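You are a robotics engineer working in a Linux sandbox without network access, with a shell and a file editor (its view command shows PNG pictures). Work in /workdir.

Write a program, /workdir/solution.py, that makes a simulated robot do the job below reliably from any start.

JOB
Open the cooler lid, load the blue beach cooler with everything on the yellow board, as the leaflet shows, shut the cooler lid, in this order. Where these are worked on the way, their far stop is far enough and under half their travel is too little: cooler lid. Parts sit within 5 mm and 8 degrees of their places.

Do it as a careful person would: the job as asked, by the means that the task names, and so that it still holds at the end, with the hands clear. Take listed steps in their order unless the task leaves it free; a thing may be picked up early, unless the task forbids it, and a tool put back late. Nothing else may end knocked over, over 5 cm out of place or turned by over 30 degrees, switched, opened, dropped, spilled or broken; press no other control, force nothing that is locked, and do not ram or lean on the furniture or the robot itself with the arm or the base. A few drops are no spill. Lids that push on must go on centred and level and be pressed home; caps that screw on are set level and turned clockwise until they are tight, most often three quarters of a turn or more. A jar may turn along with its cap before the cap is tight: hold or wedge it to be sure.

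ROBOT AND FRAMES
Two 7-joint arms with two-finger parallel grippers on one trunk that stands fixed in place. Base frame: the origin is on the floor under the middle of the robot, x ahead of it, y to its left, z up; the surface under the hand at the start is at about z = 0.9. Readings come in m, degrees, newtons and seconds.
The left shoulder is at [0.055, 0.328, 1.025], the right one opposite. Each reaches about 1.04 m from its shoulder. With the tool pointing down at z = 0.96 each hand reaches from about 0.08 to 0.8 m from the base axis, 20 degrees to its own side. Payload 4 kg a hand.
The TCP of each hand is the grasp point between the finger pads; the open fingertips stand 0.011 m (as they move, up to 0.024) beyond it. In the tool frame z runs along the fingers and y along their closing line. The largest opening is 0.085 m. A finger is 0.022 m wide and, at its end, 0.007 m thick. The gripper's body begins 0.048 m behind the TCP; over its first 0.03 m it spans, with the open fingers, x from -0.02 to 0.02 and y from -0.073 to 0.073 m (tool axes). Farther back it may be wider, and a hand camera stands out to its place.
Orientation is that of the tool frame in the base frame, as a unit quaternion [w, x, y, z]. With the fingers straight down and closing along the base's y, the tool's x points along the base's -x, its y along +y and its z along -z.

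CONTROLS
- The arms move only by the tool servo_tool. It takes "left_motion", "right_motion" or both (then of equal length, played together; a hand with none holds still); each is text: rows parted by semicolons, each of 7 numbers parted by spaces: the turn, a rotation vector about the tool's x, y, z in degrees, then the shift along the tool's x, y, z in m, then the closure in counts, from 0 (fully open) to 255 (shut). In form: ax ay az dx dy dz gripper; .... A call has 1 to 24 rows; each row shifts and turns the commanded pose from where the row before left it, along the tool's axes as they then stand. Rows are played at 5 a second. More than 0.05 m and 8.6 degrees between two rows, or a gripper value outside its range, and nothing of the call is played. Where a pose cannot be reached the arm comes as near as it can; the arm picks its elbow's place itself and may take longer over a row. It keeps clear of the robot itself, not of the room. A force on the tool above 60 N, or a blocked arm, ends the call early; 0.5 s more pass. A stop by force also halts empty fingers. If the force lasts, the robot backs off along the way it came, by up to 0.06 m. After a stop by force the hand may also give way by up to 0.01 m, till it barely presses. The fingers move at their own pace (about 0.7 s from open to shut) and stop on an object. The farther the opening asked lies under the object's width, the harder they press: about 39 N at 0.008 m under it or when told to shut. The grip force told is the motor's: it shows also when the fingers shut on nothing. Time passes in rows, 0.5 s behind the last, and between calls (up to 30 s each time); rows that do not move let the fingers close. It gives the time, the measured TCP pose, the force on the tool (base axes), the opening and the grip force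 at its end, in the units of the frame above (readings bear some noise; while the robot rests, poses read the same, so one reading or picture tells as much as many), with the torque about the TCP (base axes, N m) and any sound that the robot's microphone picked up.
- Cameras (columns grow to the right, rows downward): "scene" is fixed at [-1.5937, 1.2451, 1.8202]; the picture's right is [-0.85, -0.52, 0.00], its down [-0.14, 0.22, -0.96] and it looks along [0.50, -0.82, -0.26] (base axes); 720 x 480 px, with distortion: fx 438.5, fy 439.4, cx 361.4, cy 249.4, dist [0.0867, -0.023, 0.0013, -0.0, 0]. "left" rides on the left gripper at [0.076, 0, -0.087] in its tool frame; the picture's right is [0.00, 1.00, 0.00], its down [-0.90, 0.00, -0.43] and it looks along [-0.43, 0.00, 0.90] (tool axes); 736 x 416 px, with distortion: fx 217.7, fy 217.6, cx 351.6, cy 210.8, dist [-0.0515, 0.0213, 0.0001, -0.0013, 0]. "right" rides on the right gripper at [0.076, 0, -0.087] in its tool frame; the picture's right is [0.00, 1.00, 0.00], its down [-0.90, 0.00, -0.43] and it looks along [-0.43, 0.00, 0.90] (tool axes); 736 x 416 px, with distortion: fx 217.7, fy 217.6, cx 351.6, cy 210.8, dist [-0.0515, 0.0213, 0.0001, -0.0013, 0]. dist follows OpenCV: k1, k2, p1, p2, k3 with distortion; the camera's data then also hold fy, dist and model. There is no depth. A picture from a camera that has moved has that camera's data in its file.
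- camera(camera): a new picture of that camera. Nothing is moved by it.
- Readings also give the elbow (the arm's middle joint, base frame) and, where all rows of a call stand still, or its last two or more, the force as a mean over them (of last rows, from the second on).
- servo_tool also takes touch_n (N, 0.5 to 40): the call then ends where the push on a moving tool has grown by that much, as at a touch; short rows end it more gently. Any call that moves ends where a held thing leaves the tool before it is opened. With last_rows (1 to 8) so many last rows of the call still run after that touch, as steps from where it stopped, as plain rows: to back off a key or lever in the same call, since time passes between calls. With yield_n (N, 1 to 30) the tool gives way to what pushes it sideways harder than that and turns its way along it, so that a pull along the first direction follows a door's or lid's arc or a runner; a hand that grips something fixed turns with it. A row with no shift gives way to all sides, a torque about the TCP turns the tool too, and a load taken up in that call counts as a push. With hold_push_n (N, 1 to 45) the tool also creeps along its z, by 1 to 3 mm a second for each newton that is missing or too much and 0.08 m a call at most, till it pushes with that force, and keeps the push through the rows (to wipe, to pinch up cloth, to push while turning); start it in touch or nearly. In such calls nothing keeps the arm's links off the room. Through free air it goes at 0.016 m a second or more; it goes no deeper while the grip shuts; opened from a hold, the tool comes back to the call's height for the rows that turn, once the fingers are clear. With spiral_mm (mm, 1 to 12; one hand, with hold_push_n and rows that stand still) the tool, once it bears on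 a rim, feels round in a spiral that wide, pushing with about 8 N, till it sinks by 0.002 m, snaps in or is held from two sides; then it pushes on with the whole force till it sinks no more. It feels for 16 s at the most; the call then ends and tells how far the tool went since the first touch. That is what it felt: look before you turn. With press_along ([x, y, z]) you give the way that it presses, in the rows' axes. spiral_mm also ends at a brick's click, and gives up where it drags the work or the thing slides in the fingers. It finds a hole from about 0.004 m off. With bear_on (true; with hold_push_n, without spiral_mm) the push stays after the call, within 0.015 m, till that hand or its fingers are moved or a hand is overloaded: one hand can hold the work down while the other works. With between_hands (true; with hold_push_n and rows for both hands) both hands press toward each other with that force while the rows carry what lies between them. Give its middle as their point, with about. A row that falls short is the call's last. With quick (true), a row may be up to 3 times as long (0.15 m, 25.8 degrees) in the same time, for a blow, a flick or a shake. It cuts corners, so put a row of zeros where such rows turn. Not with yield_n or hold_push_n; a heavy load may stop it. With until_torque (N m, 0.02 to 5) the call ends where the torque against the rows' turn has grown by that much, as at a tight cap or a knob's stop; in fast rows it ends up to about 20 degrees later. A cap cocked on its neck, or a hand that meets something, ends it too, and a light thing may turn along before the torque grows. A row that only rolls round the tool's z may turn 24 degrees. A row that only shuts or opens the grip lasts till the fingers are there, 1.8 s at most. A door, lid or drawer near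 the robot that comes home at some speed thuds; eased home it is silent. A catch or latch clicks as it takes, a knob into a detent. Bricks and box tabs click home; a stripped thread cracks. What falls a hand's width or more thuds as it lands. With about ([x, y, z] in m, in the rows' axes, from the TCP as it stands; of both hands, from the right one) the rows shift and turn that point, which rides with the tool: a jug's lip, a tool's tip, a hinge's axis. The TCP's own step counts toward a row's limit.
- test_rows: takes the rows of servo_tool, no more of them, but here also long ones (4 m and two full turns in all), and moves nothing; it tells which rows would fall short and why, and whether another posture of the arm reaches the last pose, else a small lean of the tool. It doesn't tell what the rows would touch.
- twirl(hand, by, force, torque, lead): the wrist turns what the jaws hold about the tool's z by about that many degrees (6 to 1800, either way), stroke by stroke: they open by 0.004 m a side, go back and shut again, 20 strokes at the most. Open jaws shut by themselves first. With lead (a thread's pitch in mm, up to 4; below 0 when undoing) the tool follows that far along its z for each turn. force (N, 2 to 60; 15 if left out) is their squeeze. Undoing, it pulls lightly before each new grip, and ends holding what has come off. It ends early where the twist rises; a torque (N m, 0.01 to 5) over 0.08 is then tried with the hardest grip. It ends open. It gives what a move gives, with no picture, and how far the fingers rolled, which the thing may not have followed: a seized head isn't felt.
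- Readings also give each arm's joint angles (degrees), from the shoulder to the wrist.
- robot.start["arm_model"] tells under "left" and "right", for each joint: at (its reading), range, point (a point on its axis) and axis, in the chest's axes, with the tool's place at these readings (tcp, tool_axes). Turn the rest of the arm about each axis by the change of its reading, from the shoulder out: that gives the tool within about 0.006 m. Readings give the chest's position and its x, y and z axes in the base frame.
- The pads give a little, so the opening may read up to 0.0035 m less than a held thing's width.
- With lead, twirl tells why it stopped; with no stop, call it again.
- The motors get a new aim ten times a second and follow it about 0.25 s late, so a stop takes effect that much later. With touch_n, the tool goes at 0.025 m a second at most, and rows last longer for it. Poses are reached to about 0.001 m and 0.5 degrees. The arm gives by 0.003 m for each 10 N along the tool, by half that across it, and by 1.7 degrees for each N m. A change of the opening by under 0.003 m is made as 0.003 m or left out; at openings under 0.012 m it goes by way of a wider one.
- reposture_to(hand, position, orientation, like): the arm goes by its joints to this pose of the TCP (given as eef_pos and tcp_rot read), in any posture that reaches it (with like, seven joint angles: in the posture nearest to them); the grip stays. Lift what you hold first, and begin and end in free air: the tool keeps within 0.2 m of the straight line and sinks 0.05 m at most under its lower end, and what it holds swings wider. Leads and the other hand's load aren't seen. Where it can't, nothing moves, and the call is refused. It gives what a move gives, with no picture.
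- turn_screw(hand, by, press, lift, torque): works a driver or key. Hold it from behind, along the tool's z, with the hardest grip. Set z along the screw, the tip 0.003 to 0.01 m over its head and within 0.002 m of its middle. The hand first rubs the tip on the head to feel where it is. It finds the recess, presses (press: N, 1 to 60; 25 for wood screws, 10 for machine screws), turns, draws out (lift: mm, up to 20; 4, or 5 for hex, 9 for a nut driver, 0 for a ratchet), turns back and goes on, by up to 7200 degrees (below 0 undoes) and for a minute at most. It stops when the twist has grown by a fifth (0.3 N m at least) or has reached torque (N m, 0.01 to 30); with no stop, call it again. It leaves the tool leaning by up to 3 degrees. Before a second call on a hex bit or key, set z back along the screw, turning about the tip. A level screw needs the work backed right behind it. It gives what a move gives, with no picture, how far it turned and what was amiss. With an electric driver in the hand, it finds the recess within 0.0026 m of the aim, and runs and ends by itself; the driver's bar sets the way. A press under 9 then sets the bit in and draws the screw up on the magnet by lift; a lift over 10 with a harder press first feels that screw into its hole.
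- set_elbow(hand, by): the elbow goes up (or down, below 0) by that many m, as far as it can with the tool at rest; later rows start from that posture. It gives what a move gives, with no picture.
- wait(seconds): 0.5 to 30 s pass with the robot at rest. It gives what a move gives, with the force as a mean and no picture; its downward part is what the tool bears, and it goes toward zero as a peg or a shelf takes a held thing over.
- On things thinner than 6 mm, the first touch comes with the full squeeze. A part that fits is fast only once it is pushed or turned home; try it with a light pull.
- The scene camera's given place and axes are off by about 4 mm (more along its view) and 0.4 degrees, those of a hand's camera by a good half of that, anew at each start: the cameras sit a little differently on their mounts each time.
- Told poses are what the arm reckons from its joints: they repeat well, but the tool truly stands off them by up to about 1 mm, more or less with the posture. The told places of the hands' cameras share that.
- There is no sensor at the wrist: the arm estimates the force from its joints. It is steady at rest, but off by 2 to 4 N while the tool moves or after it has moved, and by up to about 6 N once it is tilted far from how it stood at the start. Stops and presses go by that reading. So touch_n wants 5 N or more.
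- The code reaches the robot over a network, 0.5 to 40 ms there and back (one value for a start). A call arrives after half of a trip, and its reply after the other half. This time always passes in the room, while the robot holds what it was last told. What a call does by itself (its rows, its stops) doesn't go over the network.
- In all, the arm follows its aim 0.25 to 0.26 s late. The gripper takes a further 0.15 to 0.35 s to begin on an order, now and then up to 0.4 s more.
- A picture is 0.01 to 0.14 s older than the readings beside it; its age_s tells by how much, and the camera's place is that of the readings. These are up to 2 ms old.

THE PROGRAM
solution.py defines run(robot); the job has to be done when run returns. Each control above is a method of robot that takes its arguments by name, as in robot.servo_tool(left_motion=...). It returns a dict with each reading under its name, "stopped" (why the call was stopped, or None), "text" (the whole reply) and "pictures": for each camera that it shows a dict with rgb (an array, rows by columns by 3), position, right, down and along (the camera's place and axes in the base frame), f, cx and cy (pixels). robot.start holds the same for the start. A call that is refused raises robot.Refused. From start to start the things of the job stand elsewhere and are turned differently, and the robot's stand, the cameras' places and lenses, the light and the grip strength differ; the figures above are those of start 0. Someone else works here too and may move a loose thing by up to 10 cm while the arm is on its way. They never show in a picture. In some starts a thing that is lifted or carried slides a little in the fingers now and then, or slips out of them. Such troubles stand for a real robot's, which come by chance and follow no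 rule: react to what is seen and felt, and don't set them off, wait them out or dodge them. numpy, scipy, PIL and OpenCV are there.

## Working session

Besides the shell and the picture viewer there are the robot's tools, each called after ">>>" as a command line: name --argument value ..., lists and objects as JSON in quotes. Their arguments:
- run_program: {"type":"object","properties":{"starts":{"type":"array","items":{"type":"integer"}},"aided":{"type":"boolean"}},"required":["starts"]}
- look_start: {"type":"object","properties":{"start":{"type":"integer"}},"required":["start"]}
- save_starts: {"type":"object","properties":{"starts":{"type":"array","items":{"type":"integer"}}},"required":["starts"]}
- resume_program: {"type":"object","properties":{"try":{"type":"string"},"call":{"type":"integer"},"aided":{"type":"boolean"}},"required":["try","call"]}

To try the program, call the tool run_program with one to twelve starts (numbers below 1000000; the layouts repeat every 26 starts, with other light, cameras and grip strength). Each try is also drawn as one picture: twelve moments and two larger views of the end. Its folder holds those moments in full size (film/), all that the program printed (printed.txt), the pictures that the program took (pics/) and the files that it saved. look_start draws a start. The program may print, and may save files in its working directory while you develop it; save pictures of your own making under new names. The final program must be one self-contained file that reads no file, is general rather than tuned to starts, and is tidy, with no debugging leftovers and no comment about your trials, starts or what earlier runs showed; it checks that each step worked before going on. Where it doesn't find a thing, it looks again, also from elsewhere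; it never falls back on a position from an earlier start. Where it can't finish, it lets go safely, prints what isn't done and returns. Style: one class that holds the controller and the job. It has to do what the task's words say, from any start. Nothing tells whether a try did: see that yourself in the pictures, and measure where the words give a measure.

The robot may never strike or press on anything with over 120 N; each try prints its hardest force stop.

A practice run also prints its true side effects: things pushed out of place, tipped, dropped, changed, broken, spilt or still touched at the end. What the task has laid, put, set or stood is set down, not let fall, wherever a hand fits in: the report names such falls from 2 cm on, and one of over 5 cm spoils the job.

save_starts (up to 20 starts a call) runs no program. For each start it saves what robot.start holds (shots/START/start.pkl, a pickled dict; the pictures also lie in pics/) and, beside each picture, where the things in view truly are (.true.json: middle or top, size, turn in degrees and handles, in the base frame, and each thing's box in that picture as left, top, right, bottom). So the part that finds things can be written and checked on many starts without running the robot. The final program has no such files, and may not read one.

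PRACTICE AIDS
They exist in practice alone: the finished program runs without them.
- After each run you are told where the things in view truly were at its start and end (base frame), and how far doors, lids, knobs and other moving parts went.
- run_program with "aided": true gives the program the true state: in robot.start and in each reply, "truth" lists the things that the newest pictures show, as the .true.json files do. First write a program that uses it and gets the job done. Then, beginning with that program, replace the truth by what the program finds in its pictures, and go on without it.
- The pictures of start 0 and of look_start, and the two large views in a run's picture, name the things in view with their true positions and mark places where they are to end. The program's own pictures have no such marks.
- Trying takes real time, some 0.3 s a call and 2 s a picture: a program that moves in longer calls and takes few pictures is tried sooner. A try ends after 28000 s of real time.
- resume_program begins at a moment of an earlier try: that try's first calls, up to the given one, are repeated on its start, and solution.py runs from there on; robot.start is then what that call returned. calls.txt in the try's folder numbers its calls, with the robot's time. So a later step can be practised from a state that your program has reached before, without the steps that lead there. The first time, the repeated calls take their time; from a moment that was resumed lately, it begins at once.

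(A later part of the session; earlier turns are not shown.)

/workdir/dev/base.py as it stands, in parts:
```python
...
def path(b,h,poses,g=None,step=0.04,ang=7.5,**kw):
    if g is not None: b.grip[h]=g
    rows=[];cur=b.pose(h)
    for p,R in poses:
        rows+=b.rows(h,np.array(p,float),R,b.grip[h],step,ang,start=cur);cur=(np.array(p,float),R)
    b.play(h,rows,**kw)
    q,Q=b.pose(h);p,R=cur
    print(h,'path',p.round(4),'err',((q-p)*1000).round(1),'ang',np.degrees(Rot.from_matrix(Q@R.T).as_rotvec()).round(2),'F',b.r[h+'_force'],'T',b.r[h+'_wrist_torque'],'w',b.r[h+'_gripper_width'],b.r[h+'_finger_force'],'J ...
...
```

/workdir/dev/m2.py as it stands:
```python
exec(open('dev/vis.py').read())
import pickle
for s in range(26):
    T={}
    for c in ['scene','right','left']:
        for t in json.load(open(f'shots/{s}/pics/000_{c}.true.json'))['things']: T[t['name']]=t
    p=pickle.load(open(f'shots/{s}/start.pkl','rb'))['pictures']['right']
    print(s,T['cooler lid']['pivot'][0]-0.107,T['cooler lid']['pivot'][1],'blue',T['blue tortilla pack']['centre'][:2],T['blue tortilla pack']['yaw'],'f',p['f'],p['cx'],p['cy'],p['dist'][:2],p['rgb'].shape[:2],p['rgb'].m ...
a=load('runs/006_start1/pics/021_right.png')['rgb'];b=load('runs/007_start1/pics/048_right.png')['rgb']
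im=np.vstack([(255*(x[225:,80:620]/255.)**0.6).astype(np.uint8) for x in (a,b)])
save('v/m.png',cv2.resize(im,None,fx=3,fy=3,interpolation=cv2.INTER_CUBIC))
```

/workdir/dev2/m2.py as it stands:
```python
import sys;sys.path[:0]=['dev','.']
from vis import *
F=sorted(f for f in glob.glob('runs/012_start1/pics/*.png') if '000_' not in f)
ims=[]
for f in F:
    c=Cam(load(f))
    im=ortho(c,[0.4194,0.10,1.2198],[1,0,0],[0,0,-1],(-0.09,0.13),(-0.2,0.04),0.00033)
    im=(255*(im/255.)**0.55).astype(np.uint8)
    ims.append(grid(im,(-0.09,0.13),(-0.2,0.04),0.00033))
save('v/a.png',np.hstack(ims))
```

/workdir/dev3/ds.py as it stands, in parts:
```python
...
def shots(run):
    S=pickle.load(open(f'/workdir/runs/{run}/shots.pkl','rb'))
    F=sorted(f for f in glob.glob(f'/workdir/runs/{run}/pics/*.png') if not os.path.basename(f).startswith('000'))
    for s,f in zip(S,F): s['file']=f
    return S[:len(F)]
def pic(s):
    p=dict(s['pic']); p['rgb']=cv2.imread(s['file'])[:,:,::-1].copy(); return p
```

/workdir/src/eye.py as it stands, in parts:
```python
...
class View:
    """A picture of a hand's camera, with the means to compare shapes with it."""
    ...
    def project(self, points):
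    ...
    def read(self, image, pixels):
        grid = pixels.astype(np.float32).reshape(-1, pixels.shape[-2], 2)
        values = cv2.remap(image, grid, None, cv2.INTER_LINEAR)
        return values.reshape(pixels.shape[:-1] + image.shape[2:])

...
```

>>> run_program --starts '[4,7,8,9,10,11,12,13,14,15,18,25]' --aided true

```text
start 4: the program ran to its end; ended at 516 s after 279 calls; force stops 0; side effects: none; picture: runs/029_start4/film.png
truly, at the start (base frame, m): cooler lid middle [0.653, -0.205, 1.078], turned to -0.0 degrees (shut 0.0, open 108.0); cooler insert middle [0.379, -0.138, 0.973], turned -90.0 degrees; warming stone middle [0.378, 0.042, 0.965], turned -90.0 degrees; warming stone middle [0.38, -0.318, 0.965], turned -90.0 degrees; yellow tortilla pack middle [0.38, -0.393, 0.965], turned -90.0 degrees; blue tortilla pack middle [0.377, 0.197, 0.965], turned -90.0 degrees; red tortilla pack middle [0.38, -0.473, 0.965], turned -90.0 degrees; green tortilla pack middle [0.378, 0.117, 0.965], turned -90.0 degrees; dial thermometer middle [0.467, -0.466, 0.928], turned -175.0 degrees; table marker middle [0.286, 0.166, 0.918], turned 35.0 degrees; cooler handle middle [0.557, -0.205, 1.0], turned to 112.0 degrees (shut 112.0, open 0.0); dial middle [0.59, 0.34, 0.948], turned to 0.0 degrees (shut 0.0, open 355.0); yellow parts board middle [0.379, -0.138, 0.922], turned -90.0 degrees; kitchen timer middle [0.59, 0.34, 0.917], turned -100.0 degrees; beach cooler middle [0.655, -0.205, 0.982], turned -90.0 degrees; middle drawer middle [0.419, -0.318, 0.754], slid to 0.0 (shut 0.0, open 0.38)
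truly, at the end (base frame, m): cooler lid middle [0.654, -0.206, 1.078], turned to -0.0 degrees (shut 0.0, open 108.0); table marker middle [0.608, -0.204, 1.009], turned 91.0 degrees
truly, parts that move: cooler lid turns from 0 (shut) to 108 (open) degrees: -0 at the start, -0 to 108 on the way, -0 at the end; cooler handle turns from 112 (shut) to 0 (open) degrees: 112 at the start, 112 to 112 on the way, 112 at the end; dial turns from 0 (shut) to 355 (open) degrees: 0 at the start, 0 to 0 on the way, 0 at the end; middle drawer slides from 0 (shut) to 380 (open) mm: 0 at the start, 0 to 0 on the way, 0 at the end; press lever turns from 0 (shut) to 183 (open) degrees: 183 at the start, 183 to 183 on the way, 183 at the end; left drawer slides from 0 (shut) to 380 (open) mm: 0 at the start, 0 to 0 on the way, 0 at the end
thermometer: the fingers did not close on the part
   at 297 shot 38 load_pin>lay_out>take
The cooler is loaded and shut.
516

start 7: the program ran to its end; ended at 562 s after 303 calls; force stops 0; side effects: none; picture: runs/029_start7/film.png
truly, at the start (base frame, m): cooler lid middle [0.603, -0.055, 1.078], turned to -0.0 degrees (shut 0.0, open 108.0); cooler insert middle [0.336, -0.012, 0.973], turned -169.0 degrees; warming stone middle [0.332, 0.183, 0.965], turned -90.0 degrees; warming stone middle [0.335, -0.177, 0.965], turned -90.0 degrees; yellow tortilla pack middle [0.335, -0.252, 0.965], turned -90.0 degrees; blue tortilla pack middle [0.331, 0.338, 0.965], turned -90.0 degrees; red tortilla pack middle [0.336, -0.332, 0.965], turned -90.0 degrees; green tortilla pack middle [0.332, 0.258, 0.965], turned -90.0 degrees; dial thermometer middle [0.263, -0.43, 0.928], turned -153.0 degrees; table marker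 middle [0.234, 0.331, 0.923], turned -58.0 degrees; dial middle [0.54, 0.49, 0.948], turned to 0.0 degrees (shut 0.0, open 355.0); tortilla middle [0.565, 0.25, 0.906], its own corners [[0.618, 0.205, 0.906], [0.61, 0.303, 0.906], [0.511, 0.295, 0.906], [0.52, 0.196, 0.906]], 100% lying open; white plate middle [0.565, 0.25, 0.91], turned -90.0 degrees; kitchen timer middle [0.54, 0.49, 0.917], turned -100.0 degrees; cooler handle middle [0.507, -0.055, 1.0], turned to 112.0 degrees (shut 112.0, open 0.0); press lever middle [0.659, -0.309, 0.939], turned to 183.0 degrees (shut 0.0, open 183.0)
truly, at the end (base frame, m): cooler lid middle [0.616, -0.058, 1.078], turned to -0.0 degrees (shut 0.0, open 108.0); table marker middle [0.569, -0.06, 1.009], turned 90.0 degrees; cooler leaflet middle [0.325, -0.69, 1.033], turned -90.0 degrees; dial middle [0.54, 0.49, 0.948], turned to 0.0 degrees (shut 0.0, open 355.0)
truly, parts that move: cooler lid turns from 0 (shut) to 108 (open) degrees: -0 at the start, -0 to 108 on the way, -0 at the end; dial turns from 0 (shut) to 355 (open) degrees: 0 at the start, 0 to 0 on the way, 0 at the end; cooler handle turns from 112 (shut) to 0 (open) degrees: 112 at the start, 112 to 112 on the way, 112 at the end; press lever turns from 0 (shut) to 183 (open) degrees: 183 at the start, 183 to 183 on the way, 183 at the end; middle drawer slides from 0 (shut) to 380 (open) mm: 0 at the start, 0 to 0 on the way, 0 at the end; left drawer slides from 0 (shut) to 380 (open) mm: 0 at the start, 0 to 0 on the way, 0 at the end; right drawer slides from 0 (shut) to 380 (open) mm: 0 at the start, 0 to 0 on the way, 0 at the end
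131 OFF held left stone [-0.  1. -4.] 0
thermometer: the fingers did not close on the part
   at 317 shot 37 load_pin>lay_out>take
thermometer: the fingers met something on their way
   at 355 shot 41 load_pin>lay_out>take
The cooler is loaded and shut.
562

start 8: the program ran to its end; ended at 482 s after 262 calls; force stops 0; side effects: none; picture: runs/029_start8/film.png
truly, at the start (base frame, m): cooler lid middle [0.653, -0.205, 1.078], turned to -0.0 degrees (shut 0.0, open 108.0); cooler insert middle [0.383, -0.144, 0.973], turned -89.0 degrees; warming stone middle [0.379, 0.036, 0.965], turned -89.0 degrees; warming stone middle [0.387, -0.324, 0.965], turned -89.0 degrees; yellow tortilla pack middle [0.389, -0.399, 0.965], turned -89.0 degrees; blue tortilla pack middle [0.376, 0.19, 0.965], turned -89.0 degrees; red tortilla pack middle [0.391, -0.479, 0.965], turned -89.0 degrees; green tortilla pack middle [0.378, 0.11, 0.965], turned -89.0 degrees; dial thermometer middle [0.38, -0.581, 0.928], turned -60.0 degrees; table marker middle [0.463, 0.293, 0.918], turned 14.0 degrees; cooler handle middle [0.557, -0.205, 1.0], turned to 112.0 degrees (shut 112.0, open 0.0); dial middle [0.59, 0.34, 0.948], turned to 0.0 degrees (shut 0.0, open 355.0); yellow parts board middle [0.383, -0.144, 0.922], turned -89.0 degrees; kitchen timer middle [0.59, 0.34, 0.917], turned -100.0 degrees; beach cooler middle [0.655, -0.205, 0.982], turned -90.0 degrees; middle drawer middle [0.419, -0.318, 0.754], slid to 0.0 (shut 0.0, open 0.38)
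truly, at the end (base frame, m): cooler lid middle [0.654, -0.208, 1.078], turned to -0.0 degrees (shut 0.0, open 108.0); table marker middle [0.607, -0.207, 1.009], turned 89.0 degrees
truly, parts that move: cooler lid turns from 0 (shut) to 108 (open) degrees: -0 at the start, -0 to 108 on the way, -0 at the end; cooler handle turns from 112 (shut) to 0 (open) degrees: 112 at the start, 112 to 112 on the way, 112 at the end; dial turns from 0 (shut) to 355 (open) degrees: 0 at the start, 0 to 0 on the way, 0 at the end; middle drawer slides from 0 (shut) to 380 (open) mm: 0 at the start, 0 to 0 on the way, 0 at the end; press lever turns from 0 (shut) to 183 (open) degrees: 183 at the start, 183 to 183 on the way, 183 at the end; left drawer slides from 0 (shut) to 380 (open) mm: 0 at the start, 0 to 0 on the way, 0 at the end; kitchen scale tare button slides from 0 (shut) to 2 (open) mm: -0 at the start, -0 to -0 on the way, -0 at the end; right drawer slides from 0 (shut) to 380 (open) mm: 0 at the start, 0 to 0 on the way, 0 at the end
61 OFF locate thermometer [-87. -43. -15.] -17
The cooler is loaded and shut.
482

start 9: the program ran to its end; ended at 470 s after 272 calls; force stops 0; side effects: none; picture: runs/029_start9/film.png
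truly, at the start (base frame, m): cooler lid middle [0.703, -0.255, 1.078], turned to -0.0 degrees (shut 0.0, open 108.0); cooler insert middle [0.416, -0.183, 0.973], turned 95.0 degrees; warming stone middle [0.436, 0.012, 0.965], turned -90.0 degrees; warming stone middle [0.433, -0.348, 0.965], turned -90.0 degrees; yellow tortilla pack middle [0.433, -0.423, 0.965], turned -90.0 degrees; blue tortilla pack middle [0.437, 0.167, 0.965], turned -90.0 degrees; red tortilla pack middle [0.432, -0.503, 0.965], turned -90.0 degrees; green tortilla pack middle [0.436, 0.087, 0.965], turned -90.0 degrees; table marker middle [0.355, 0.265, 0.918], turned -75.0 degrees; cooler handle middle [0.607, -0.255, 1.0], turned to 112.0 degrees (shut 112.0, open 0.0); yellow parts board middle [0.434, -0.168, 0.922], turned -90.0 degrees; dial middle [0.64, 0.29, 0.948], turned to 0.0 degrees (shut 0.0, open 355.0); kitchen timer middle [0.64, 0.29, 0.917], turned -100.0 degrees; beach cooler middle [0.705, -0.255, 0.982], turned -90.0 degrees; middle drawer middle [0.469, -0.368, 0.754], slid to 0.0 (shut 0.0, open 0.38)
truly, at the end (base frame, m): cooler lid middle [0.699, -0.254, 1.078], turned to -0.0 degrees (shut 0.0, open 108.0); table marker middle [0.652, -0.252, 1.009], turned 89.0 degrees
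truly, parts that move: cooler lid turns from 0 (shut) to 108 (open) degrees: -0 at the start, -0 to 108 on the way, -0 at the end; cooler handle turns from 112 (shut) to 0 (open) degrees: 112 at the start, 112 to 112 on the way, 112 at the end; dial turns from 0 (shut) to 355 (open) degrees: 0 at the start, 0 to 0 on the way, 0 at the end; middle drawer slides from 0 (shut) to 380 (open) mm: 0 at the start, 0 to 0 on the way, 0 at the end; press lever turns from 0 (shut) to 183 (open) degrees: 183 at the start, 183 to 183 on the way, 183 at the end; left drawer slides from 0 (shut) to 380 (open) mm: 0 at the start, 0 to 0 on the way, 0 at the end; right drawer slides from 0 (shut) to 380 (open) mm: 0 at the start, 0 to 0 on the way, 0 at the end
yellow pack: the part slipped out of the fingers
   at 177 shot 21 load_pack>pick>take>move>play>play
The cooler is loaded and shut.
470

start 10: the program ran to its end; ended at 487 s after 266 calls; force stops 0; side effects: none; picture: runs/029_start10/film.png
truly, at the start (base frame, m): cooler lid middle [0.603, -0.205, 1.078], turned to -0.0 degrees (shut 0.0, open 108.0); cooler insert middle [0.341, -0.147, 0.973], turned -90.0 degrees; warming stone middle [0.342, 0.033, 0.965], turned -90.0 degrees; warming stone middle [0.339, -0.327, 0.965], turned -90.0 degrees; yellow tortilla pack middle [0.339, -0.402, 0.965], turned -90.0 degrees; blue tortilla pack middle [0.343, 0.188, 0.965], turned -90.0 degrees; red tortilla pack middle [0.338, -0.482, 0.965], turned -90.0 degrees; green tortilla pack middle [0.343, 0.108, 0.965], turned -90.0 degrees; dial thermometer middle [0.387, -0.559, 0.928], turned -62.0 degrees; table marker middle [0.42, 0.225, 0.918], turned -163.0 degrees; cooler handle middle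 [0.507, -0.205, 1.0], turned to 112.0 degrees (shut 112.0, open 0.0); dial middle [0.54, 0.34, 0.948], turned to 0.0 degrees (shut 0.0, open 355.0); kitchen timer middle [0.54, 0.34, 0.917], turned -100.0 degrees; yellow parts board middle [0.341, -0.147, 0.922], turned -90.0 degrees; beach cooler middle [0.605, -0.205, 0.982], turned -90.0 degrees; press lever middle [0.659, -0.459, 0.939], turned to 183.0 degrees (shut 0.0, open 183.0)
truly, at the end (base frame, m): cooler lid middle [0.604, -0.208, 1.078], turned to -0.0 degrees (shut 0.0, open 108.0); table marker middle [0.557, -0.207, 1.009], turned 91.0 degrees
truly, parts that move: cooler lid turns from 0 (shut) to 108 (open) degrees: -0 at the start, -0 to 108 on the way, -0 at the end; cooler handle turns from 112 (shut) to 0 (open) degrees: 112 at the start, 112 to 112 on the way, 112 at the end; dial turns from 0 (shut) to 355 (open) degrees: 0 at the start, 0 to 0 on the way, 0 at the end; press lever turns from 0 (shut) to 183 (open) degrees: 183 at the start, 183 to 183 on the way, 183 at the end; middle drawer slides from 0 (shut) to 380 (open) mm: 0 at the start, 0 to 0 on the way, 0 at the end; left drawer slides from 0 (shut) to 380 (open) mm: 0 at the start, 0 to 0 on the way, 0 at the end; kitchen scale tare button slides from 0 (shut) to 2 (open) mm: -0 at the start, -0 to -0 on the way, -0 at the end; right drawer slides from 0 (shut) to 380 (open) mm: 0 at the start, 0 to 0 on the way, 0 at the end
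The cooler is loaded and shut.
487

start 11: the program ran to its end; ended at 500 s after 268 calls; force stops 0; side effects: none; picture: runs/029_start11/film.png
truly, at the start (base frame, m): cooler lid middle [0.603, -0.105, 1.078], turned to -0.0 degrees (shut 0.0, open 108.0); cooler insert middle [0.332, -0.055, 0.973], turned -90.0 degrees; warming stone middle [0.332, 0.125, 0.965], turned -90.0 degrees; warming stone middle [0.332, -0.235, 0.965], turned -90.0 degrees; yellow tortilla pack middle [0.332, -0.31, 0.965], turned -90.0 degrees; blue tortilla pack middle [0.332, 0.28, 0.965], turned -90.0 degrees; red tortilla pack middle [0.332, -0.39, 0.965], turned -90.0 degrees; green tortilla pack middle [0.332, 0.2, 0.965], turned -90.0 degrees; dial thermometer middle [0.414, -0.483, 0.928], turned 2.0 degrees; table marker middle [0.28, 0.378, 0.918], turned 78.0 degrees; dial middle [0.54, 0.44, 0.948], turned to 0.0 degrees (shut 0.0, open 355.0); kitchen timer middle [0.54, 0.44, 0.917], turned -100.0 degrees; cooler handle middle [0.507, -0.105, 1.0], turned to 112.0 degrees (shut 112.0, open 0.0); tortilla middle [0.565, 0.2, 0.906], its own corners [[0.618, 0.155, 0.906], [0.61, 0.253, 0.906], [0.511, 0.245, 0.906], [0.52, 0.146, 0.906]], 100% lying open; white plate middle [0.565, 0.2, 0.91], turned -90.0 degrees; press lever middle [0.659, -0.359, 0.939], turned to 183.0 degrees (shut 0.0, open 183.0)
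truly, at the end (base frame, m): cooler lid middle [0.601, -0.106, 1.078], turned to -0.0 degrees (shut 0.0, open 108.0); table marker middle [0.553, -0.107, 1.009], turned 90.0 degrees; cooler leaflet middle [0.325, -0.74, 1.033], turned -90.0 degrees; dial middle [0.54, 0.44, 0.948], turned to 0.0 degrees (shut 0.0, open 355.0)
truly, parts that move: cooler lid turns from 0 (shut) to 108 (open) degrees: -0 at the start, -0 to 108 on the way, -0 at the end; dial turns from 0 (shut) to 355 (open) degrees: 0 at the start, 0 to 0 on the way, 0 at the end; cooler handle turns from 112 (shut) to 0 (open) degrees: 112 at the start, 112 to 112 on the way, 112 at the end; press lever turns from 0 (shut) to 183 (open) degrees: 183 at the start, 183 to 183 on the way, 183 at the end; middle drawer slides from 0 (shut) to 380 (open) mm: 0 at the start, 0 to 0 on the way, 0 at the end; left drawer slides from 0 (shut) to 380 (open) mm: 0 at the start, 0 to 0 on the way, 0 at the end; right drawer slides from 0 (shut) to 380 (open) mm: 0 at the start, 0 to 0 on the way, 0 at the end
The cooler is loaded and shut.
500

start 12: the program ran to its end; ended at 488 s after 264 calls; force stops 0; side effects: none; picture: runs/029_start12/film.png
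truly, at the start (base frame, m): cooler lid middle [0.653, -0.155, 1.078], turned to -0.0 degrees (shut 0.0, open 108.0); cooler insert middle [0.38, -0.1, 0.973], turned -83.0 degrees; warming stone middle [0.388, 0.105, 0.965], turned -89.0 degrees; warming stone middle [0.391, -0.255, 0.965], turned -89.0 degrees; yellow tortilla pack middle [0.392, -0.33, 0.965], turned -89.0 degrees; blue tortilla pack middle [0.386, 0.26, 0.965], turned -89.0 degrees; red tortilla pack middle [0.392, -0.41, 0.965], turned -89.0 degrees; green tortilla pack middle [0.387, 0.18, 0.965], turned -89.0 degrees; dial thermometer middle [0.48, -0.403, 0.928], turned -5.0 degrees; table marker middle [0.47, 0.192, 0.918], turned 6.0 degrees; dial middle [0.59, 0.39, 0.948], turned to 0.0 degrees (shut 0.0, open 355.0); cooler handle middle [0.557, -0.155, 1.0], turned to 112.0 degrees (shut 112.0, open 0.0); kitchen timer middle [0.59, 0.39, 0.917], turned -100.0 degrees; yellow parts board middle [0.389, -0.075, 0.922], turned -89.0 degrees; beach cooler middle [0.655, -0.155, 0.982], turned -90.0 degrees; tortilla middle [0.615, 0.15, 0.906], its own corners [[0.668, 0.105, 0.906], [0.66, 0.203, 0.906], [0.561, 0.195, 0.906], [0.57, 0.096, 0.906]], 100% lying open
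truly, at the end (base frame, m): cooler lid middle [0.667, -0.16, 1.078], turned to -0.0 degrees (shut 0.0, open 108.0); table marker middle [0.619, -0.164, 1.009], turned 91.0 degrees; cooler leaflet middle [0.375, -0.79, 1.033], turned -90.0 degrees
truly, parts that move: cooler lid turns from 0 (shut) to 108 (open) degrees: -0 at the start, -0 to 108 on the way, -0 at the end; dial turns from 0 (shut) to 355 (open) degrees: 0 at the start, 0 to 0 on the way, 0 at the end; cooler handle turns from 112 (shut) to 0 (open) degrees: 112 at the start, 112 to 112 on the way, 112 at the end; middle drawer slides from 0 (shut) to 380 (open) mm: 0 at the start, 0 to 0 on the way, 0 at the end; press lever turns from 0 (shut) to 183 (open) degrees: 183 at the start, 183 to 183 on the way, 183 at the end; left drawer slides from 0 (shut) to 380 (open) mm: 0 at the start, 0 to 0 on the way, 0 at the end
The cooler is loaded and shut.
488

start 13: the program ran to its end; ended at 534 s after 281 calls; force stops 0; side effects: none; picture: runs/029_start13/film.png
truly, at the start (base frame, m): cooler lid middle [0.603, -0.105, 1.078], turned to -0.0 degrees (shut 0.0, open 108.0); cooler insert middle [0.324, -0.047, 0.973], turned -90.0 degrees; warming stone middle [0.325, 0.133, 0.965], turned -90.0 degrees; warming stone middle [0.323, -0.227, 0.965], turned -90.0 degrees; yellow tortilla pack middle [0.323, -0.302, 0.965], turned -90.0 degrees; blue tortilla pack middle [0.326, 0.288, 0.965], turned -90.0 degrees; red tortilla pack middle [0.323, -0.382, 0.965], turned -90.0 degrees; green tortilla pack middle [0.325, 0.208, 0.965], turned -90.0 degrees; dial thermometer middle [0.37, -0.46, 0.928], turned 62.0 degrees; table marker middle [0.413, 0.363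, 0.918], turned -124.0 degrees; dial middle [0.54, 0.44, 0.948], turned to 0.0 degrees (shut 0.0, open 355.0); kitchen timer middle [0.54, 0.44, 0.917], turned -100.0 degrees; cooler handle middle [0.507, -0.105, 1.0], turned to 112.0 degrees (shut 112.0, open 0.0); tortilla middle [0.565, 0.2, 0.906], its own corners [[0.618, 0.155, 0.906], [0.61, 0.253, 0.906], [0.511, 0.245, 0.906], [0.52, 0.146, 0.906]], 100% lying open; white plate middle [0.565, 0.2, 0.91], turned -90.0 degrees; press lever middle [0.659, -0.359, 0.939], turned to 183.0 degrees (shut 0.0, open 183.0)
truly, at the end (base frame, m): cooler lid middle [0.615, -0.107, 1.078], turned to -0.0 degrees (shut 0.0, open 108.0); table marker middle [0.571, -0.107, 1.009], turned 89.0 degrees; cooler leaflet middle [0.325, -0.74, 1.033], turned -90.0 degrees; dial middle [0.54, 0.44, 0.948], turned to 0.0 degrees (shut 0.0, open 355.0)
truly, parts that move: cooler lid turns from 0 (shut) to 108 (open) degrees: -0 at the start, -0 to 108 on the way, -0 at the end; dial turns from 0 (shut) to 355 (open) degrees: 0 at the start, 0 to 0 on the way, 0 at the end; cooler handle turns from 112 (shut) to 0 (open) degrees: 112 at the start, 112 to 112 on the way, 112 at the end; press lever turns from 0 (shut) to 183 (open) degrees: 183 at the start, 183 to 183 on the way, 183 at the end; middle drawer slides from 0 (shut) to 380 (open) mm: 0 at the start, 0 to 0 on the way, 0 at the end; left drawer slides from 0 (shut) to 380 (open) mm: 0 at the start, 0 to 0 on the way, 0 at the end; right drawer slides from 0 (shut) to 380 (open) mm: 0 at the start, 0 to 0 on the way, 0 at the end; kitchen scale tare button slides from 0 (shut) to 2 (open) mm: -0 at the start, -0 to -0 on the way, -0 at the end
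insert: the insert is no longer where it was
   at 91 shot 9 load_insert>pick>see_standing>see_standing
The cooler is loaded and shut.
534

start 14: the program ran to its end; ended at 524 s after 291 calls; force stops 0; side effects: none; picture: runs/029_start14/film.png
truly, at the start (base frame, m): cooler lid middle [0.603, -0.205, 1.078], turned to -0.0 degrees (shut 0.0, open 108.0); cooler insert middle [0.333, -0.151, 0.973], turned -89.0 degrees; warming stone middle [0.332, 0.029, 0.965], turned -89.0 degrees; warming stone middle [0.335, -0.331, 0.965], turned -89.0 degrees; yellow tortilla pack middle [0.336, -0.406, 0.965], turned -89.0 degrees; blue tortilla pack middle [0.33, 0.184, 0.965], turned -89.0 degrees; red tortilla pack middle [0.337, -0.486, 0.965], turned -89.0 degrees; green tortilla pack middle [0.331, 0.104, 0.965], turned -89.0 degrees; dial thermometer middle [0.243, -0.59, 0.916], turned -101.0 degrees; table marker middle [0.417, 0.161, 0.918], turned 7.0 degrees; cooler handle middle [0.507, -0.205, 1.0], turned to 112.0 degrees (shut 112.0, open 0.0); dial middle [0.54, 0.34, 0.948], turned to 0.0 degrees (shut 0.0, open 355.0); kitchen timer middle [0.54, 0.34, 0.917], turned -100.0 degrees; yellow parts board middle [0.333, -0.151, 0.922], turned -89.0 degrees; beach cooler middle [0.605, -0.205, 0.982], turned -90.0 degrees; press lever middle [0.659, -0.459, 0.939], turned to 183.0 degrees (shut 0.0, open 183.0)
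truly, at the end (base frame, m): cooler lid middle [0.607, -0.203, 1.078], turned to -0.0 degrees (shut 0.0, open 108.0); table marker middle [0.561, -0.202, 1.009], turned 89.0 degrees
truly, parts that move: cooler lid turns from 0 (shut) to 108 (open) degrees: -0 at the start, -0 to 108 on the way, -0 at the end; cooler handle turns from 112 (shut) to 0 (open) degrees: 112 at the start, 112 to 112 on the way, 112 at the end; dial turns from 0 (shut) to 355 (open) degrees: 0 at the start, 0 to 0 on the way, 0 at the end; press lever turns from 0 (shut) to 183 (open) degrees: 183 at the start, 183 to 183 on the way, 183 at the end; middle drawer slides from 0 (shut) to 380 (open) mm: 0 at the start, 0 to 0 on the way, 0 at the end; left drawer slides from 0 (shut) to 380 (open) mm: 0 at the start, 0 to 0 on the way, 0 at the end; right drawer slides from 0 (shut) to 380 (open) mm: 0 at the start, 0 to 0 on the way, 0 at the end; kitchen scale tare button slides from 0 (shut) to 2 (open) mm: -0 at the start, -0 to -0 on the way, -0 at the end
insert: the fingers met something on their way
   at 74 shot 9 load_insert>pick>take
163 OFF held right stone [-0. -0. -4.] 0
The cooler is loaded and shut.
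524

start 15: the program ran to its end; ended at 477 s after 264 calls; force stops 0; side effects: none; picture: runs/029_start15/film.png
truly, at the start (base frame, m): cooler lid middle [0.603, -0.205, 1.078], turned to -0.0 degrees (shut 0.0, open 108.0); cooler insert middle [0.343, -0.153, 0.973], turned -90.0 degrees; warming stone middle [0.343, 0.027, 0.965], turned -90.0 degrees; warming stone middle [0.342, -0.333, 0.965], turned -90.0 degrees; yellow tortilla pack middle [0.342, -0.408, 0.965], turned -90.0 degrees; blue tortilla pack middle [0.343, 0.182, 0.965], turned -90.0 degrees; red tortilla pack middle [0.342, -0.488, 0.965], turned -90.0 degrees; green tortilla pack middle [0.343, 0.102, 0.965], turned -90.0 degrees; dial thermometer middle [0.312, -0.532, 0.928], turned 96.0 degrees; table marker middle [0.309, 0.265, 0.918], turned -25.0 degrees; cooler handle middle [0.507, -0.205, 1.0], turned to 112.0 degrees (shut 112.0, open 0.0); dial middle [0.54, 0.34, 0.948], turned to 0.0 degrees (shut 0.0, open 355.0); kitchen timer middle [0.54, 0.34, 0.917], turned -100.0 degrees; yellow parts board middle [0.343, -0.153, 0.922], turned -90.0 degrees; beach cooler middle [0.605, -0.205, 0.982], turned -90.0 degrees; press lever middle [0.659, -0.459, 0.939], turned to 183.0 degrees (shut 0.0, open 183.0)
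truly, at the end (base frame, m): cooler lid middle [0.602, -0.206, 1.078], turned to -0.0 degrees (shut 0.0, open 108.0); table marker middle [0.557, -0.203, 1.009], turned 86.0 degrees
truly, parts that move: cooler lid turns from 0 (shut) to 108 (open) degrees: -0 at the start, -0 to 108 on the way, -0 at the end; cooler handle turns from 112 (shut) to 0 (open) degrees: 112 at the start, 112 to 112 on the way, 112 at the end; dial turns from 0 (shut) to 355 (open) degrees: 0 at the start, 0 to 0 on the way, 0 at the end; press lever turns from 0 (shut) to 183 (open) degrees: 183 at the start, 183 to 183 on the way, 183 at the end; middle drawer slides from 0 (shut) to 380 (open) mm: 0 at the start, 0 to 0 on the way, 0 at the end; left drawer slides from 0 (shut) to 380 (open) mm: 0 at the start, 0 to 0 on the way, 0 at the end; right drawer slides from 0 (shut) to 380 (open) mm: 0 at the start, 0 to 0 on the way, 0 at the end; kitchen scale tare button slides from 0 (shut) to 2 (open) mm: -0 at the start, -0 to -0 on the way, -0 at the end
60 OFF locate thermometer [-11. 212.  -5.] -16
The cooler is loaded and shut.
477

start 18: the program ran to its end; ended at 674 s after 364 calls; force stops 0; side effects: none; picture: runs/029_start18/film.png
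truly, at the start (base frame, m): cooler lid middle [0.603, -0.055, 1.078], turned to -0.0 degrees (shut 0.0, open 108.0); cooler insert middle [0.327, 0.009, 0.973], turned -113.0 degrees; warming stone middle [0.34, 0.19, 0.965], turned -90.0 degrees; warming stone middle [0.34, -0.17, 0.965], turned -90.0 degrees; yellow tortilla pack middle [0.34, -0.245, 0.965], turned -90.0 degrees; blue tortilla pack middle [0.34, 0.345, 0.965], turned -90.0 degrees; red tortilla pack middle [0.34, -0.325, 0.965], turned -90.0 degrees; green tortilla pack middle [0.34, 0.265, 0.965], turned -90.0 degrees; dial thermometer middle [0.246, -0.414, 0.928], turned 32.0 degrees; table marker middle [0.367, 0.393, 0.918], turned -79.0 degrees; dial middle [0.54, 0.49, 0.948], turned to 0.0 degrees (shut 0.0, open 355.0); tortilla middle [0.565, 0.25, 0.906], its own corners [[0.618, 0.205, 0.906], [0.61, 0.303, 0.906], [0.511, 0.295, 0.906], [0.52, 0.196, 0.906]], 100% lying open; white plate middle [0.565, 0.25, 0.91], turned -90.0 degrees; kitchen timer middle [0.54, 0.49, 0.917], turned -100.0 degrees; cooler handle middle [0.507, -0.055, 1.0], turned to 112.0 degrees (shut 112.0, open 0.0); press lever middle [0.659, -0.309, 0.939], turned to 183.0 degrees (shut 0.0, open 183.0)
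truly, at the end (base frame, m): cooler lid middle [0.604, -0.05, 1.078], turned to -0.0 degrees (shut 0.0, open 108.0); table marker middle [0.559, -0.046, 1.009], turned 89.0 degrees; cooler leaflet middle [0.325, -0.69, 1.033], turned -90.0 degrees; dial middle [0.54, 0.49, 0.948], turned to 0.0 degrees (shut 0.0, open 355.0)
truly, parts that move: cooler lid turns from 0 (shut) to 108 (open) degrees: -0 at the start, -0 to 108 on the way, -0 at the end; dial turns from 0 (shut) to 355 (open) degrees: 0 at the start, 0 to 0 on the way, 0 at the end; cooler handle turns from 112 (shut) to 0 (open) degrees: 112 at the start, 112 to 112 on the way, 112 at the end; press lever turns from 0 (shut) to 183 (open) degrees: 183 at the start, 183 to 183 on the way, 183 at the end; middle drawer slides from 0 (shut) to 380 (open) mm: 0 at the start, 0 to 0 on the way, 0 at the end; left drawer slides from 0 (shut) to 380 (open) mm: 0 at the start, 0 to 0 on the way, 0 at the end; kitchen scale tare button slides from 0 (shut) to 2 (open) mm: -0 at the start, -0 to -0 on the way, -0 at the end; right drawer slides from 0 (shut) to 380 (open) mm: 0 at the start, 0 to 0 on the way, 0 at the end
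301 OFF held red pack [ 1.  1. 10.] 0
340 OFF locate thermometer [127. 802.  -5.] -16
344 OFF pin thermometer [ 94. 788.   2.] -30
thermometer: the thermometer is no longer where it was
   at 351 shot 43 load_pin>lay_out>see_pin>see_pin
386 OFF locate thermometer [126. 837.  -0.] 0
393 OFF pin thermometer [149. 787.   9.] 21
thermometer: the thermometer is no longer where it was
   at 400 shot 52 load_pin>lay_out>see_pin>see_pin
435 OFF locate thermometer [125. 803.   1.] -32
443 OFF pin thermometer [ 95. 789.   2.] -31
thermometer: the thermometer is no longer where it was
   at 449 shot 61 load_pin>lay_out>see_pin>see_pin
The cooler is loaded and shut.
674

start 25: the program ran to its end; ended at 505 s after 274 calls; force stops 0; side effects: none; picture: runs/029_start25/film.png
truly, at the start (base frame, m): cooler lid middle [0.603, -0.055, 1.078], turned to -0.0 degrees (shut 0.0, open 108.0); cooler insert middle [0.337, 0.02, 0.973], turned -89.0 degrees; warming stone middle [0.335, 0.2, 0.965], turned -89.0 degrees; warming stone middle [0.34, -0.16, 0.965], turned -89.0 degrees; yellow tortilla pack middle [0.341, -0.235, 0.965], turned -89.0 degrees; blue tortilla pack middle [0.333, 0.355, 0.965], turned -89.0 degrees; red tortilla pack middle [0.342, -0.315, 0.965], turned -89.0 degrees; green tortilla pack middle [0.334, 0.275, 0.965], turned -89.0 degrees; dial thermometer middle [0.414, -0.378, 0.928], turned 146.0 degrees; table marker middle [0.235, 0.233, 0.923], turned 141.0 degrees; dial middle [0.54, 0.49, 0.948], turned to 0.0 degrees (shut 0.0, open 355.0); tortilla middle [0.565, 0.25, 0.906], its own corners [[0.618, 0.205, 0.906], [0.61, 0.303, 0.906], [0.511, 0.295, 0.906], [0.52, 0.196, 0.906]], 100% lying open; white plate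 middle [0.565, 0.25, 0.91], turned -90.0 degrees; kitchen timer middle [0.54, 0.49, 0.917], turned -100.0 degrees; cooler handle middle [0.507, -0.055, 1.0], turned to 112.0 degrees (shut 112.0, open 0.0); press lever middle [0.659, -0.309, 0.939], turned to 183.0 degrees (shut 0.0, open 183.0)
truly, at the end (base frame, m): cooler lid middle [0.6, -0.056, 1.078], turned to -0.0 degrees (shut 0.0, open 108.0); table marker middle [0.554, -0.055, 1.009], turned -88.0 degrees; cooler leaflet middle [0.325, -0.69, 1.033], turned -90.0 degrees; dial middle [0.54, 0.49, 0.948], turned to 0.0 degrees (shut 0.0, open 355.0)
truly, parts that move: cooler lid turns from 0 (shut) to 108 (open) degrees: -0 at the start, -0 to 108 on the way, -0 at the end; dial turns from 0 (shut) to 355 (open) degrees: 0 at the start, 0 to 0 on the way, 0 at the end; cooler handle turns from 112 (shut) to 0 (open) degrees: 112 at the start, 112 to 112 on the way, 112 at the end; press lever turns from 0 (shut) to 183 (open) degrees: 183 at the start, 183 to 183 on the way, 183 at the end; middle drawer slides from 0 (shut) to 380 (open) mm: 0 at the start, 0 to 0 on the way, 0 at the end; left drawer slides from 0 (shut) to 380 (open) mm: 0 at the start, 0 to 0 on the way, 0 at the end; right drawer slides from 0 (shut) to 380 (open) mm: 0 at the start, 0 to 0 on the way, 0 at the end
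129 OFF held left stone [-1.  0. -7.] 0
397 OFF pin marker [ 1. -1. -5.] -18
The cooler is loaded and shut.
505
```

```bash
cd /workdir; cat dev3/chk.py; python3 dev3/chk.py 029
```

```text
exec(open('/workdir/dev3/ev.py').read())
import re
for d in sorted(glob.glob(f'/workdir/runs/{sys.argv[1]}_start*'),key=lambda d:int(d.split('start')[1])):
    run=os.path.basename(d)
    try: S=shots(run)
    except Exception as e: print(run,'no shots'); continue
    L=[s for s in S if 'look_inside' in s['tag']]
    if not L: print(run,'none'); continue
    s=L[-1]; ins=[t for t in s['truth'] if t['name']=='cooler insert']
    if not ins: print(run,'no insert'); continue
    I=shift(*ins[0]['centre'][:2])@turn('z',wrap(ins[0]['yaw']+90,180)); out=[]
    for n,p in PARTS.items():
        c=[t for t in s['truth'] if t['name']==NAMES.get(n,n.replace(' pack',' tortilla pack'))]
        if not c: out.append(n[:3]+'?'); continue
        t=min(c,key=lambda t:np.linalg.norm(place(inv(I),t['centre'])[:2]-p.seat[:2,3]))
        e=(place(inv(I),t['centre'])-[*p.seat[:2,3],0])*1000
        out.append(f"{n[:3]}({e[0]:.0f},{e[1]:.0f},{e[2]:.0f}|{t.get('tilt',0)},{wrap(t['yaw']-ins[0]['yaw'],180):.0f})")
    print(run[4:],*out)
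start4 ins(0,0,979|0,0) lef(2,-1,991|0,0) rig(0,0,991|0,0) yel(1,0,991|0,0) blu(1,-2,991|0,0) gre(0,-0,991|0,0) red(0,0,991|0,0) the(-1,0,1002|0,55) mar(-0,0,1009|2,1)
start7 ins(0,0,979|0,0) lef(0,1,991|0,1) rig(2,-0,991|0,0) yel(1,1,991|0,0) blu(1,-1,991|0,1) gre(1,-0,991|0,1) red(-0,0,991|0,1) the(0,-0,1002|0,-10) mar(0,-2,1009|2,1)
start8 ins(0,0,979|0,0) lef(-1,-0,991|0,0) rig(1,-1,991|0,0) yel(-1,0,991|0,0) blu(-1,-2,991|0,0) gre(-1,-1,991|0,0) red(-0,0,991|0,0) the(-1,-0,1002|0,-11) mar(-1,0,1009|2,0)
start9 ins(0,0,979|0,0) lef(1,2,991|0,0) rig(1,1,991|0,0) yel(1,1,991|0,0) blu(1,-1,991|0,0) gre(0,-1,991|0,0) red(1,2,991|0,0) the(1,0,1002|2,-11) mar(0,1,1009|2,-1)
start10 ins(0,0,979|0,0) lef(1,1,991|0,-1) rig(0,0,991|0,0) yel(-2,1,991|0,-1) blu(-1,-0,991|0,0) gre(-1,1,991|0,0) red(-1,2,991|0,-1) the(0,0,1002|0,37) mar(0,1,1009|2,0)
start11 ins(0,0,979|0,0) lef(2,-1,991|0,0) rig(1,-2,991|0,0) yel(2,1,991|0,0) blu(1,-0,991|0,0) gre(0,-1,991|0,0) red(-1,1,991|0,0) the(1,0,1002|0,12) mar(1,0,1009|2,1)
start12 ins(0,0,979|0,0) lef(1,-0,991|0,0) rig(0,0,991|0,0) yel(-1,-0,991|0,0) blu(-0,-1,991|0,0) gre(1,-1,991|0,0) red(0,1,991|0,0) the(-0,-1,1002|2,10) mar(-0,-0,1009|2,0)
start13 ins(0,0,979|0,0) lef(1,-0,991|0,0) rig(1,0,991|0,0) yel(3,1,991|0,0) blu(1,-1,991|0,0) gre(1,-0,991|0,1) red(2,2,991|0,0) the(1,1,1002|0,34) mar(-0,0,1009|2,1)
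start14 ins(-0,0,979|0,0) lef(0,-0,991|0,1) rig(3,1,991|0,0) yel(-0,1,991|0,0) blu(0,-2,991|0,0) gre(1,-0,991|0,0) red(-0,1,991|0,0) the(0,-0,1002|0,26) mar(-0,0,1009|2,0)
start15 ins(0,0,979|0,0) lef(1,-0,991|0,0) rig(1,-0,991|0,0) yel(1,-0,991|0,0) blu(1,-1,991|0,0) gre(1,-0,991|0,0) red(1,1,991|0,0) the(0,0,1002|0,-12) mar(0,-1,1009|0,-4)
start18 ins(0,0,979|0,0) lef(2,2,991|0,0) rig(0,-1,991|0,0) yel(0,1,991|0,0) blu(-1,-0,991|0,0) gre(2,-1,991|0,0) red(0,0,991|0,0) the(0,0,1002|0,41) mar(0,1,1009|2,0)
start25 ins(0,0,979|0,0) lef(-0,2,991|0,0) rig(0,0,991|0,0) yel(-2,1,991|0,0) blu(-3,1,991|0,0) gre(-4,1,991|0,0) red(0,1,991|0,0) the(0,0,1002|0,-38) mar(1,1,1009|2,0)
```

View /workdir/runs/029_start25/film.png

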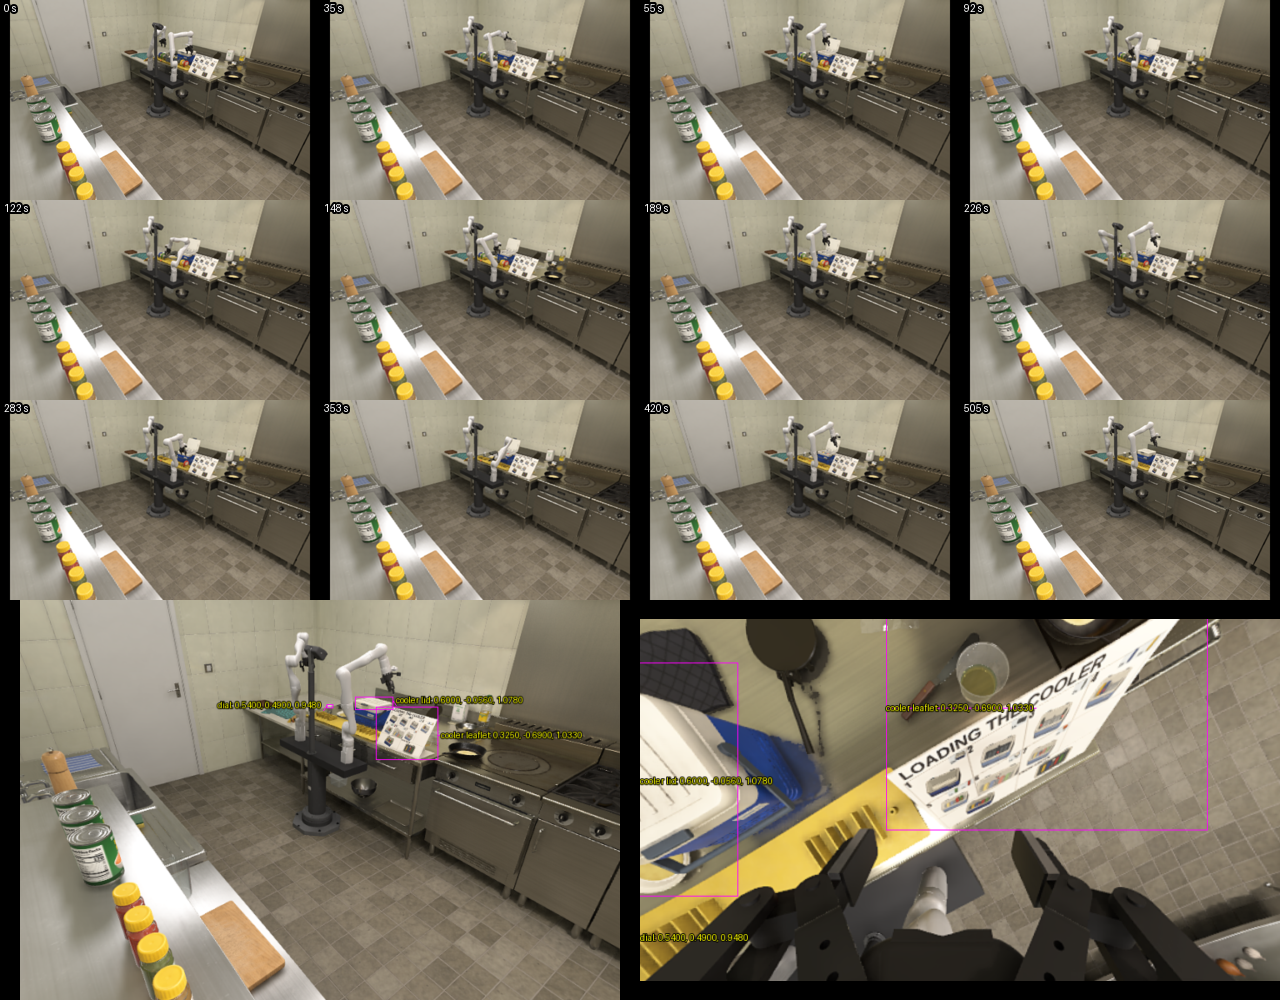

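```bash
cd /workdir && ls; ls v | head -50; ls runs | cut -d_ -f1 | uniq -c | head -40; cat dev3/m2.py; cat start0/pics/000_right.true.json 2>/dev/null | head -30; ls start0/pics
```

```text
build.py
dev
dev2
dev3
pics
runs
shots
solution.py
src
src_old
start0
tools_m.py
v
a.png
b.png
m.png
m2.png
      1 003
      1 004
      1 005
      1 006
      1 007
      1 008
      1 009
      1 010
      1 011
      1 012
      3 013
      1 014
      1 015
      1 016
      4 017
     10 018
      3 019
      1 020
      4 021
      9 022
      1 023
      1 024
      4 025
      8 026
      1 027
      1 028
     12 029
exec(open('/workdir/dev3/ev.py').read())
F=[];L=[]
for a in sys.argv[1].split(','):
    r,st,i=a.split(':'); s=shots(f'{r}_start{st}')[int(i)]; F.append(s['file']); L.append(f"{a} {s['name']} {s['tag']}")
montage(F,'v/a.png',cols=int(sys.argv[2]) if len(sys.argv)>2 else 2,labels=L,scale=float(sys.argv[3]) if len(sys.argv)>3 else 1)
000_left.json
000_left.png
000_right.json
000_right.png
000_scene.json
000_scene.png
```

```bash
cd /workdir && cat > /tmp/b.py <<'E'
exec(open('/workdir/dev3/ev.py').read())
for run in ['029_start25','029_start4']:
    for i,s in enumerate(shots(run)):
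        for t in s['truth']:
            if 'leaflet' in t['name']: print(run,i,s['tag'],s['tcp'][:3,3],t)
E
python3 /tmp/b.py | cut -c1-330 | head -12; ls runs/029_start25/film | head -20; ls runs/003* runs/004* pics | head -60
```

```text
029_start25 6 locate_pin<locate_pin [ 0.2988 -0.3024  1.1777] {'name': 'cooler leaflet', 'centre': [0.325, -0.69, 1.033], 'size': [0.42, 0.193, 0.265], 'yaw': -90.0, 'tilt': 0, 'foot_top_z': [0.9, 1.165]}
029_start25 24 see_standing<see_standing [0.2512 0.3468 1.1306] {'name': 'cooler leaflet', 'centre': [0.325, -0.69, 1.033], 'size': [0.42, 0.193, 0.265], 'yaw': -90.0, 'tilt': 0, 'foot_top_z': [0.9, 1.165]}
029_start25 25 see_standing<see_standing [0.3094 0.3545 1.0758] {'name': 'cooler leaflet', 'centre': [0.325, -0.69, 1.033], 'size': [0.42, 0.193, 0.265], 'yaw': -90.0, 'tilt': 0, 'foot_top_z': [0.9, 1.165]}
029_start25 26 aim<aim [ 0.5786 -0.0206  1.2022] {'name': 'cooler leaflet', 'centre': [0.325, -0.69, 1.033], 'size': [0.42, 0.193, 0.265], 'yaw': -90.0, 'tilt': 0, 'foot_top_z': [0.9, 1.165]}
029_start25 27 look_inside<is_loaded [ 0.5373 -0.0595  1.1765] {'name': 'cooler leaflet', 'centre': [0.325, -0.69, 1.033], 'size': [0.42, 0.193, 0.265], 'yaw': -90.0, 'tilt': 0, 'foot_top_z': [0.9, 1.165]}
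029_start25 28 see_standing<see_standing [0.2555 0.2794 1.13  ] {'name': 'cooler leaflet', 'centre': [0.325, -0.69, 1.033], 'size': [0.42, 0.193, 0.265], 'yaw': -90.0, 'tilt': 0, 'foot_top_z': [0.9, 1.165]}
029_start25 30 aim<aim [ 0.5751 -0.1232  1.1992] {'name': 'cooler leaflet', 'centre': [0.325, -0.69, 1.033], 'size': [0.42, 0.193, 0.265], 'yaw': -90.0, 'tilt': 0, 'foot_top_z': [0.9, 1.165]}
029_start25 31 look_inside<is_loaded [ 0.5403 -0.0568  1.1749] {'name': 'cooler leaflet', 'centre': [0.325, -0.69, 1.033], 'size': [0.42, 0.193, 0.265], 'yaw': -90.0, 'tilt': 0, 'foot_top_z': [0.9, 1.165]}
029_start25 32 see_standing<see_standing [ 0.2638 -0.3161  1.1308] {'name': 'cooler leaflet', 'centre': [0.325, -0.69, 1.033], 'size': [0.42, 0.193, 0.265], 'yaw': -90.0, 'tilt': 0, 'foot_top_z': [0.9, 1.165]}
029_start25 33 see_standing<see_standing [ 0.3155 -0.3158  1.0759] {'name': 'cooler leaflet', 'centre': [0.325, -0.69, 1.033], 'size': [0.42, 0.193, 0.265], 'yaw': -90.0, 'tilt': 0, 'foot_top_z': [0.9, 1.165]}
029_start25 36 locate_pin<locate_pin [ 0.2976 -0.3019  1.1777] {'name': 'cooler leaflet', 'centre': [0.325, -0.69, 1.033], 'size': [0.42, 0.193, 0.265], 'yaw': -90.0, 'tilt': 0, 'foot_top_z': [0.9, 1.165]}
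029_start25 37 see_pin<see_pin [ 0.3572 -0.3054  1.0927] {'name': 'cooler leaflet', 'centre': [0.325, -0.69, 1.033], 'size': [0.42, 0.193, 0.265], 'yaw': -90.0, 'tilt': 0, 'foot_top_z': [0.9, 1.165]}
00_0s.png
01_35s.png
02_55s.png
03_92s.png
04_122s.png
05_148s.png
06_189s.png
07_226s.png
08_283s.png
09_353s.png
10_420s.png
11_505s.png
pics:

runs/003_start1:
pics

runs/004_start1:
calls.txt
film
film.png
pics
printed.txt
solution.py
```

```bash
cd /workdir && cat > dev3/leaf.py <<'E'
exec(open('/workdir/dev3/ev.py').read())
runs={}
for r in ('021','022','026','029'):
    for d in glob.glob(f'/workdir/runs/{r}_start*'): runs[int(d.split('start')[1])]=os.path.basename(d)
W,H=420,300
tiles=[]
for st in sorted(runs):
    best=None
    S=shots(runs[st]); c=next(t['centre'] for s in S for t in s['truth'] if 'leaflet' in t['name'])
    u,v=np.meshgrid(np.linspace(0.21,-0.21,W),np.linspace(1,0,H))
    P=np.stack([c[0]-0.088+v*0.15,c[1]+u,0.905+v*0.26],-1)
    acc=np.zeros((H,W,3));wt=np.zeros((H,W))
    for s in S:
        if not ('locate_pin' in s['tag'] or 'see_pin' in s['tag']) or s['hand']!='right' or s['tcp'][0,3]>0.5 or s['tcp'][2,3]<1.08: continue
        s['run']=runs[st]; vw=View(pic(s),np.eye(4),s['width'])
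        px=vw.project(P); ok=vw.read(vw.free,px)>0.9
        area=np.abs(np.cross(np.gradient(px,axis=0),np.gradient(px,axis=1)))*ok
        if best is None or np.sqrt(area).mean()>best[0]: best=(np.sqrt(area).mean(),vw.read(vw.rgb,px)*ok[...,None])
    im=np.clip(best[1],0,255).astype(np.uint8)[:,:,::-1].copy(); cv2.putText(im,str(st),(5,20),0,0.7,(0,0,255),2); tiles.append(im)
tiles+= [tiles[0]*0]*(-len(tiles)%4)
cv2.imwrite('v/a.png',np.vstack([np.hstack(tiles[i:i+4]) for i in range(0,16,4)]))
cv2.imwrite('v/b.png',np.vstack([np.hstack(tiles[i:i+4]) for i in range(16,len(tiles),4)]))
E
python3 dev3/leaf.py 2>&1 | tail -3
```

```text
/workdir/dev3/leaf.py:17: DeprecationWarning: Arrays of 2-dimensional vectors are deprecated. Use arrays of 3-dimensional vectors instead. (deprecated in NumPy 2.0)
  area=np.abs(np.cross(np.gradient(px,axis=0),np.gradient(px,axis=1)))*ok
```

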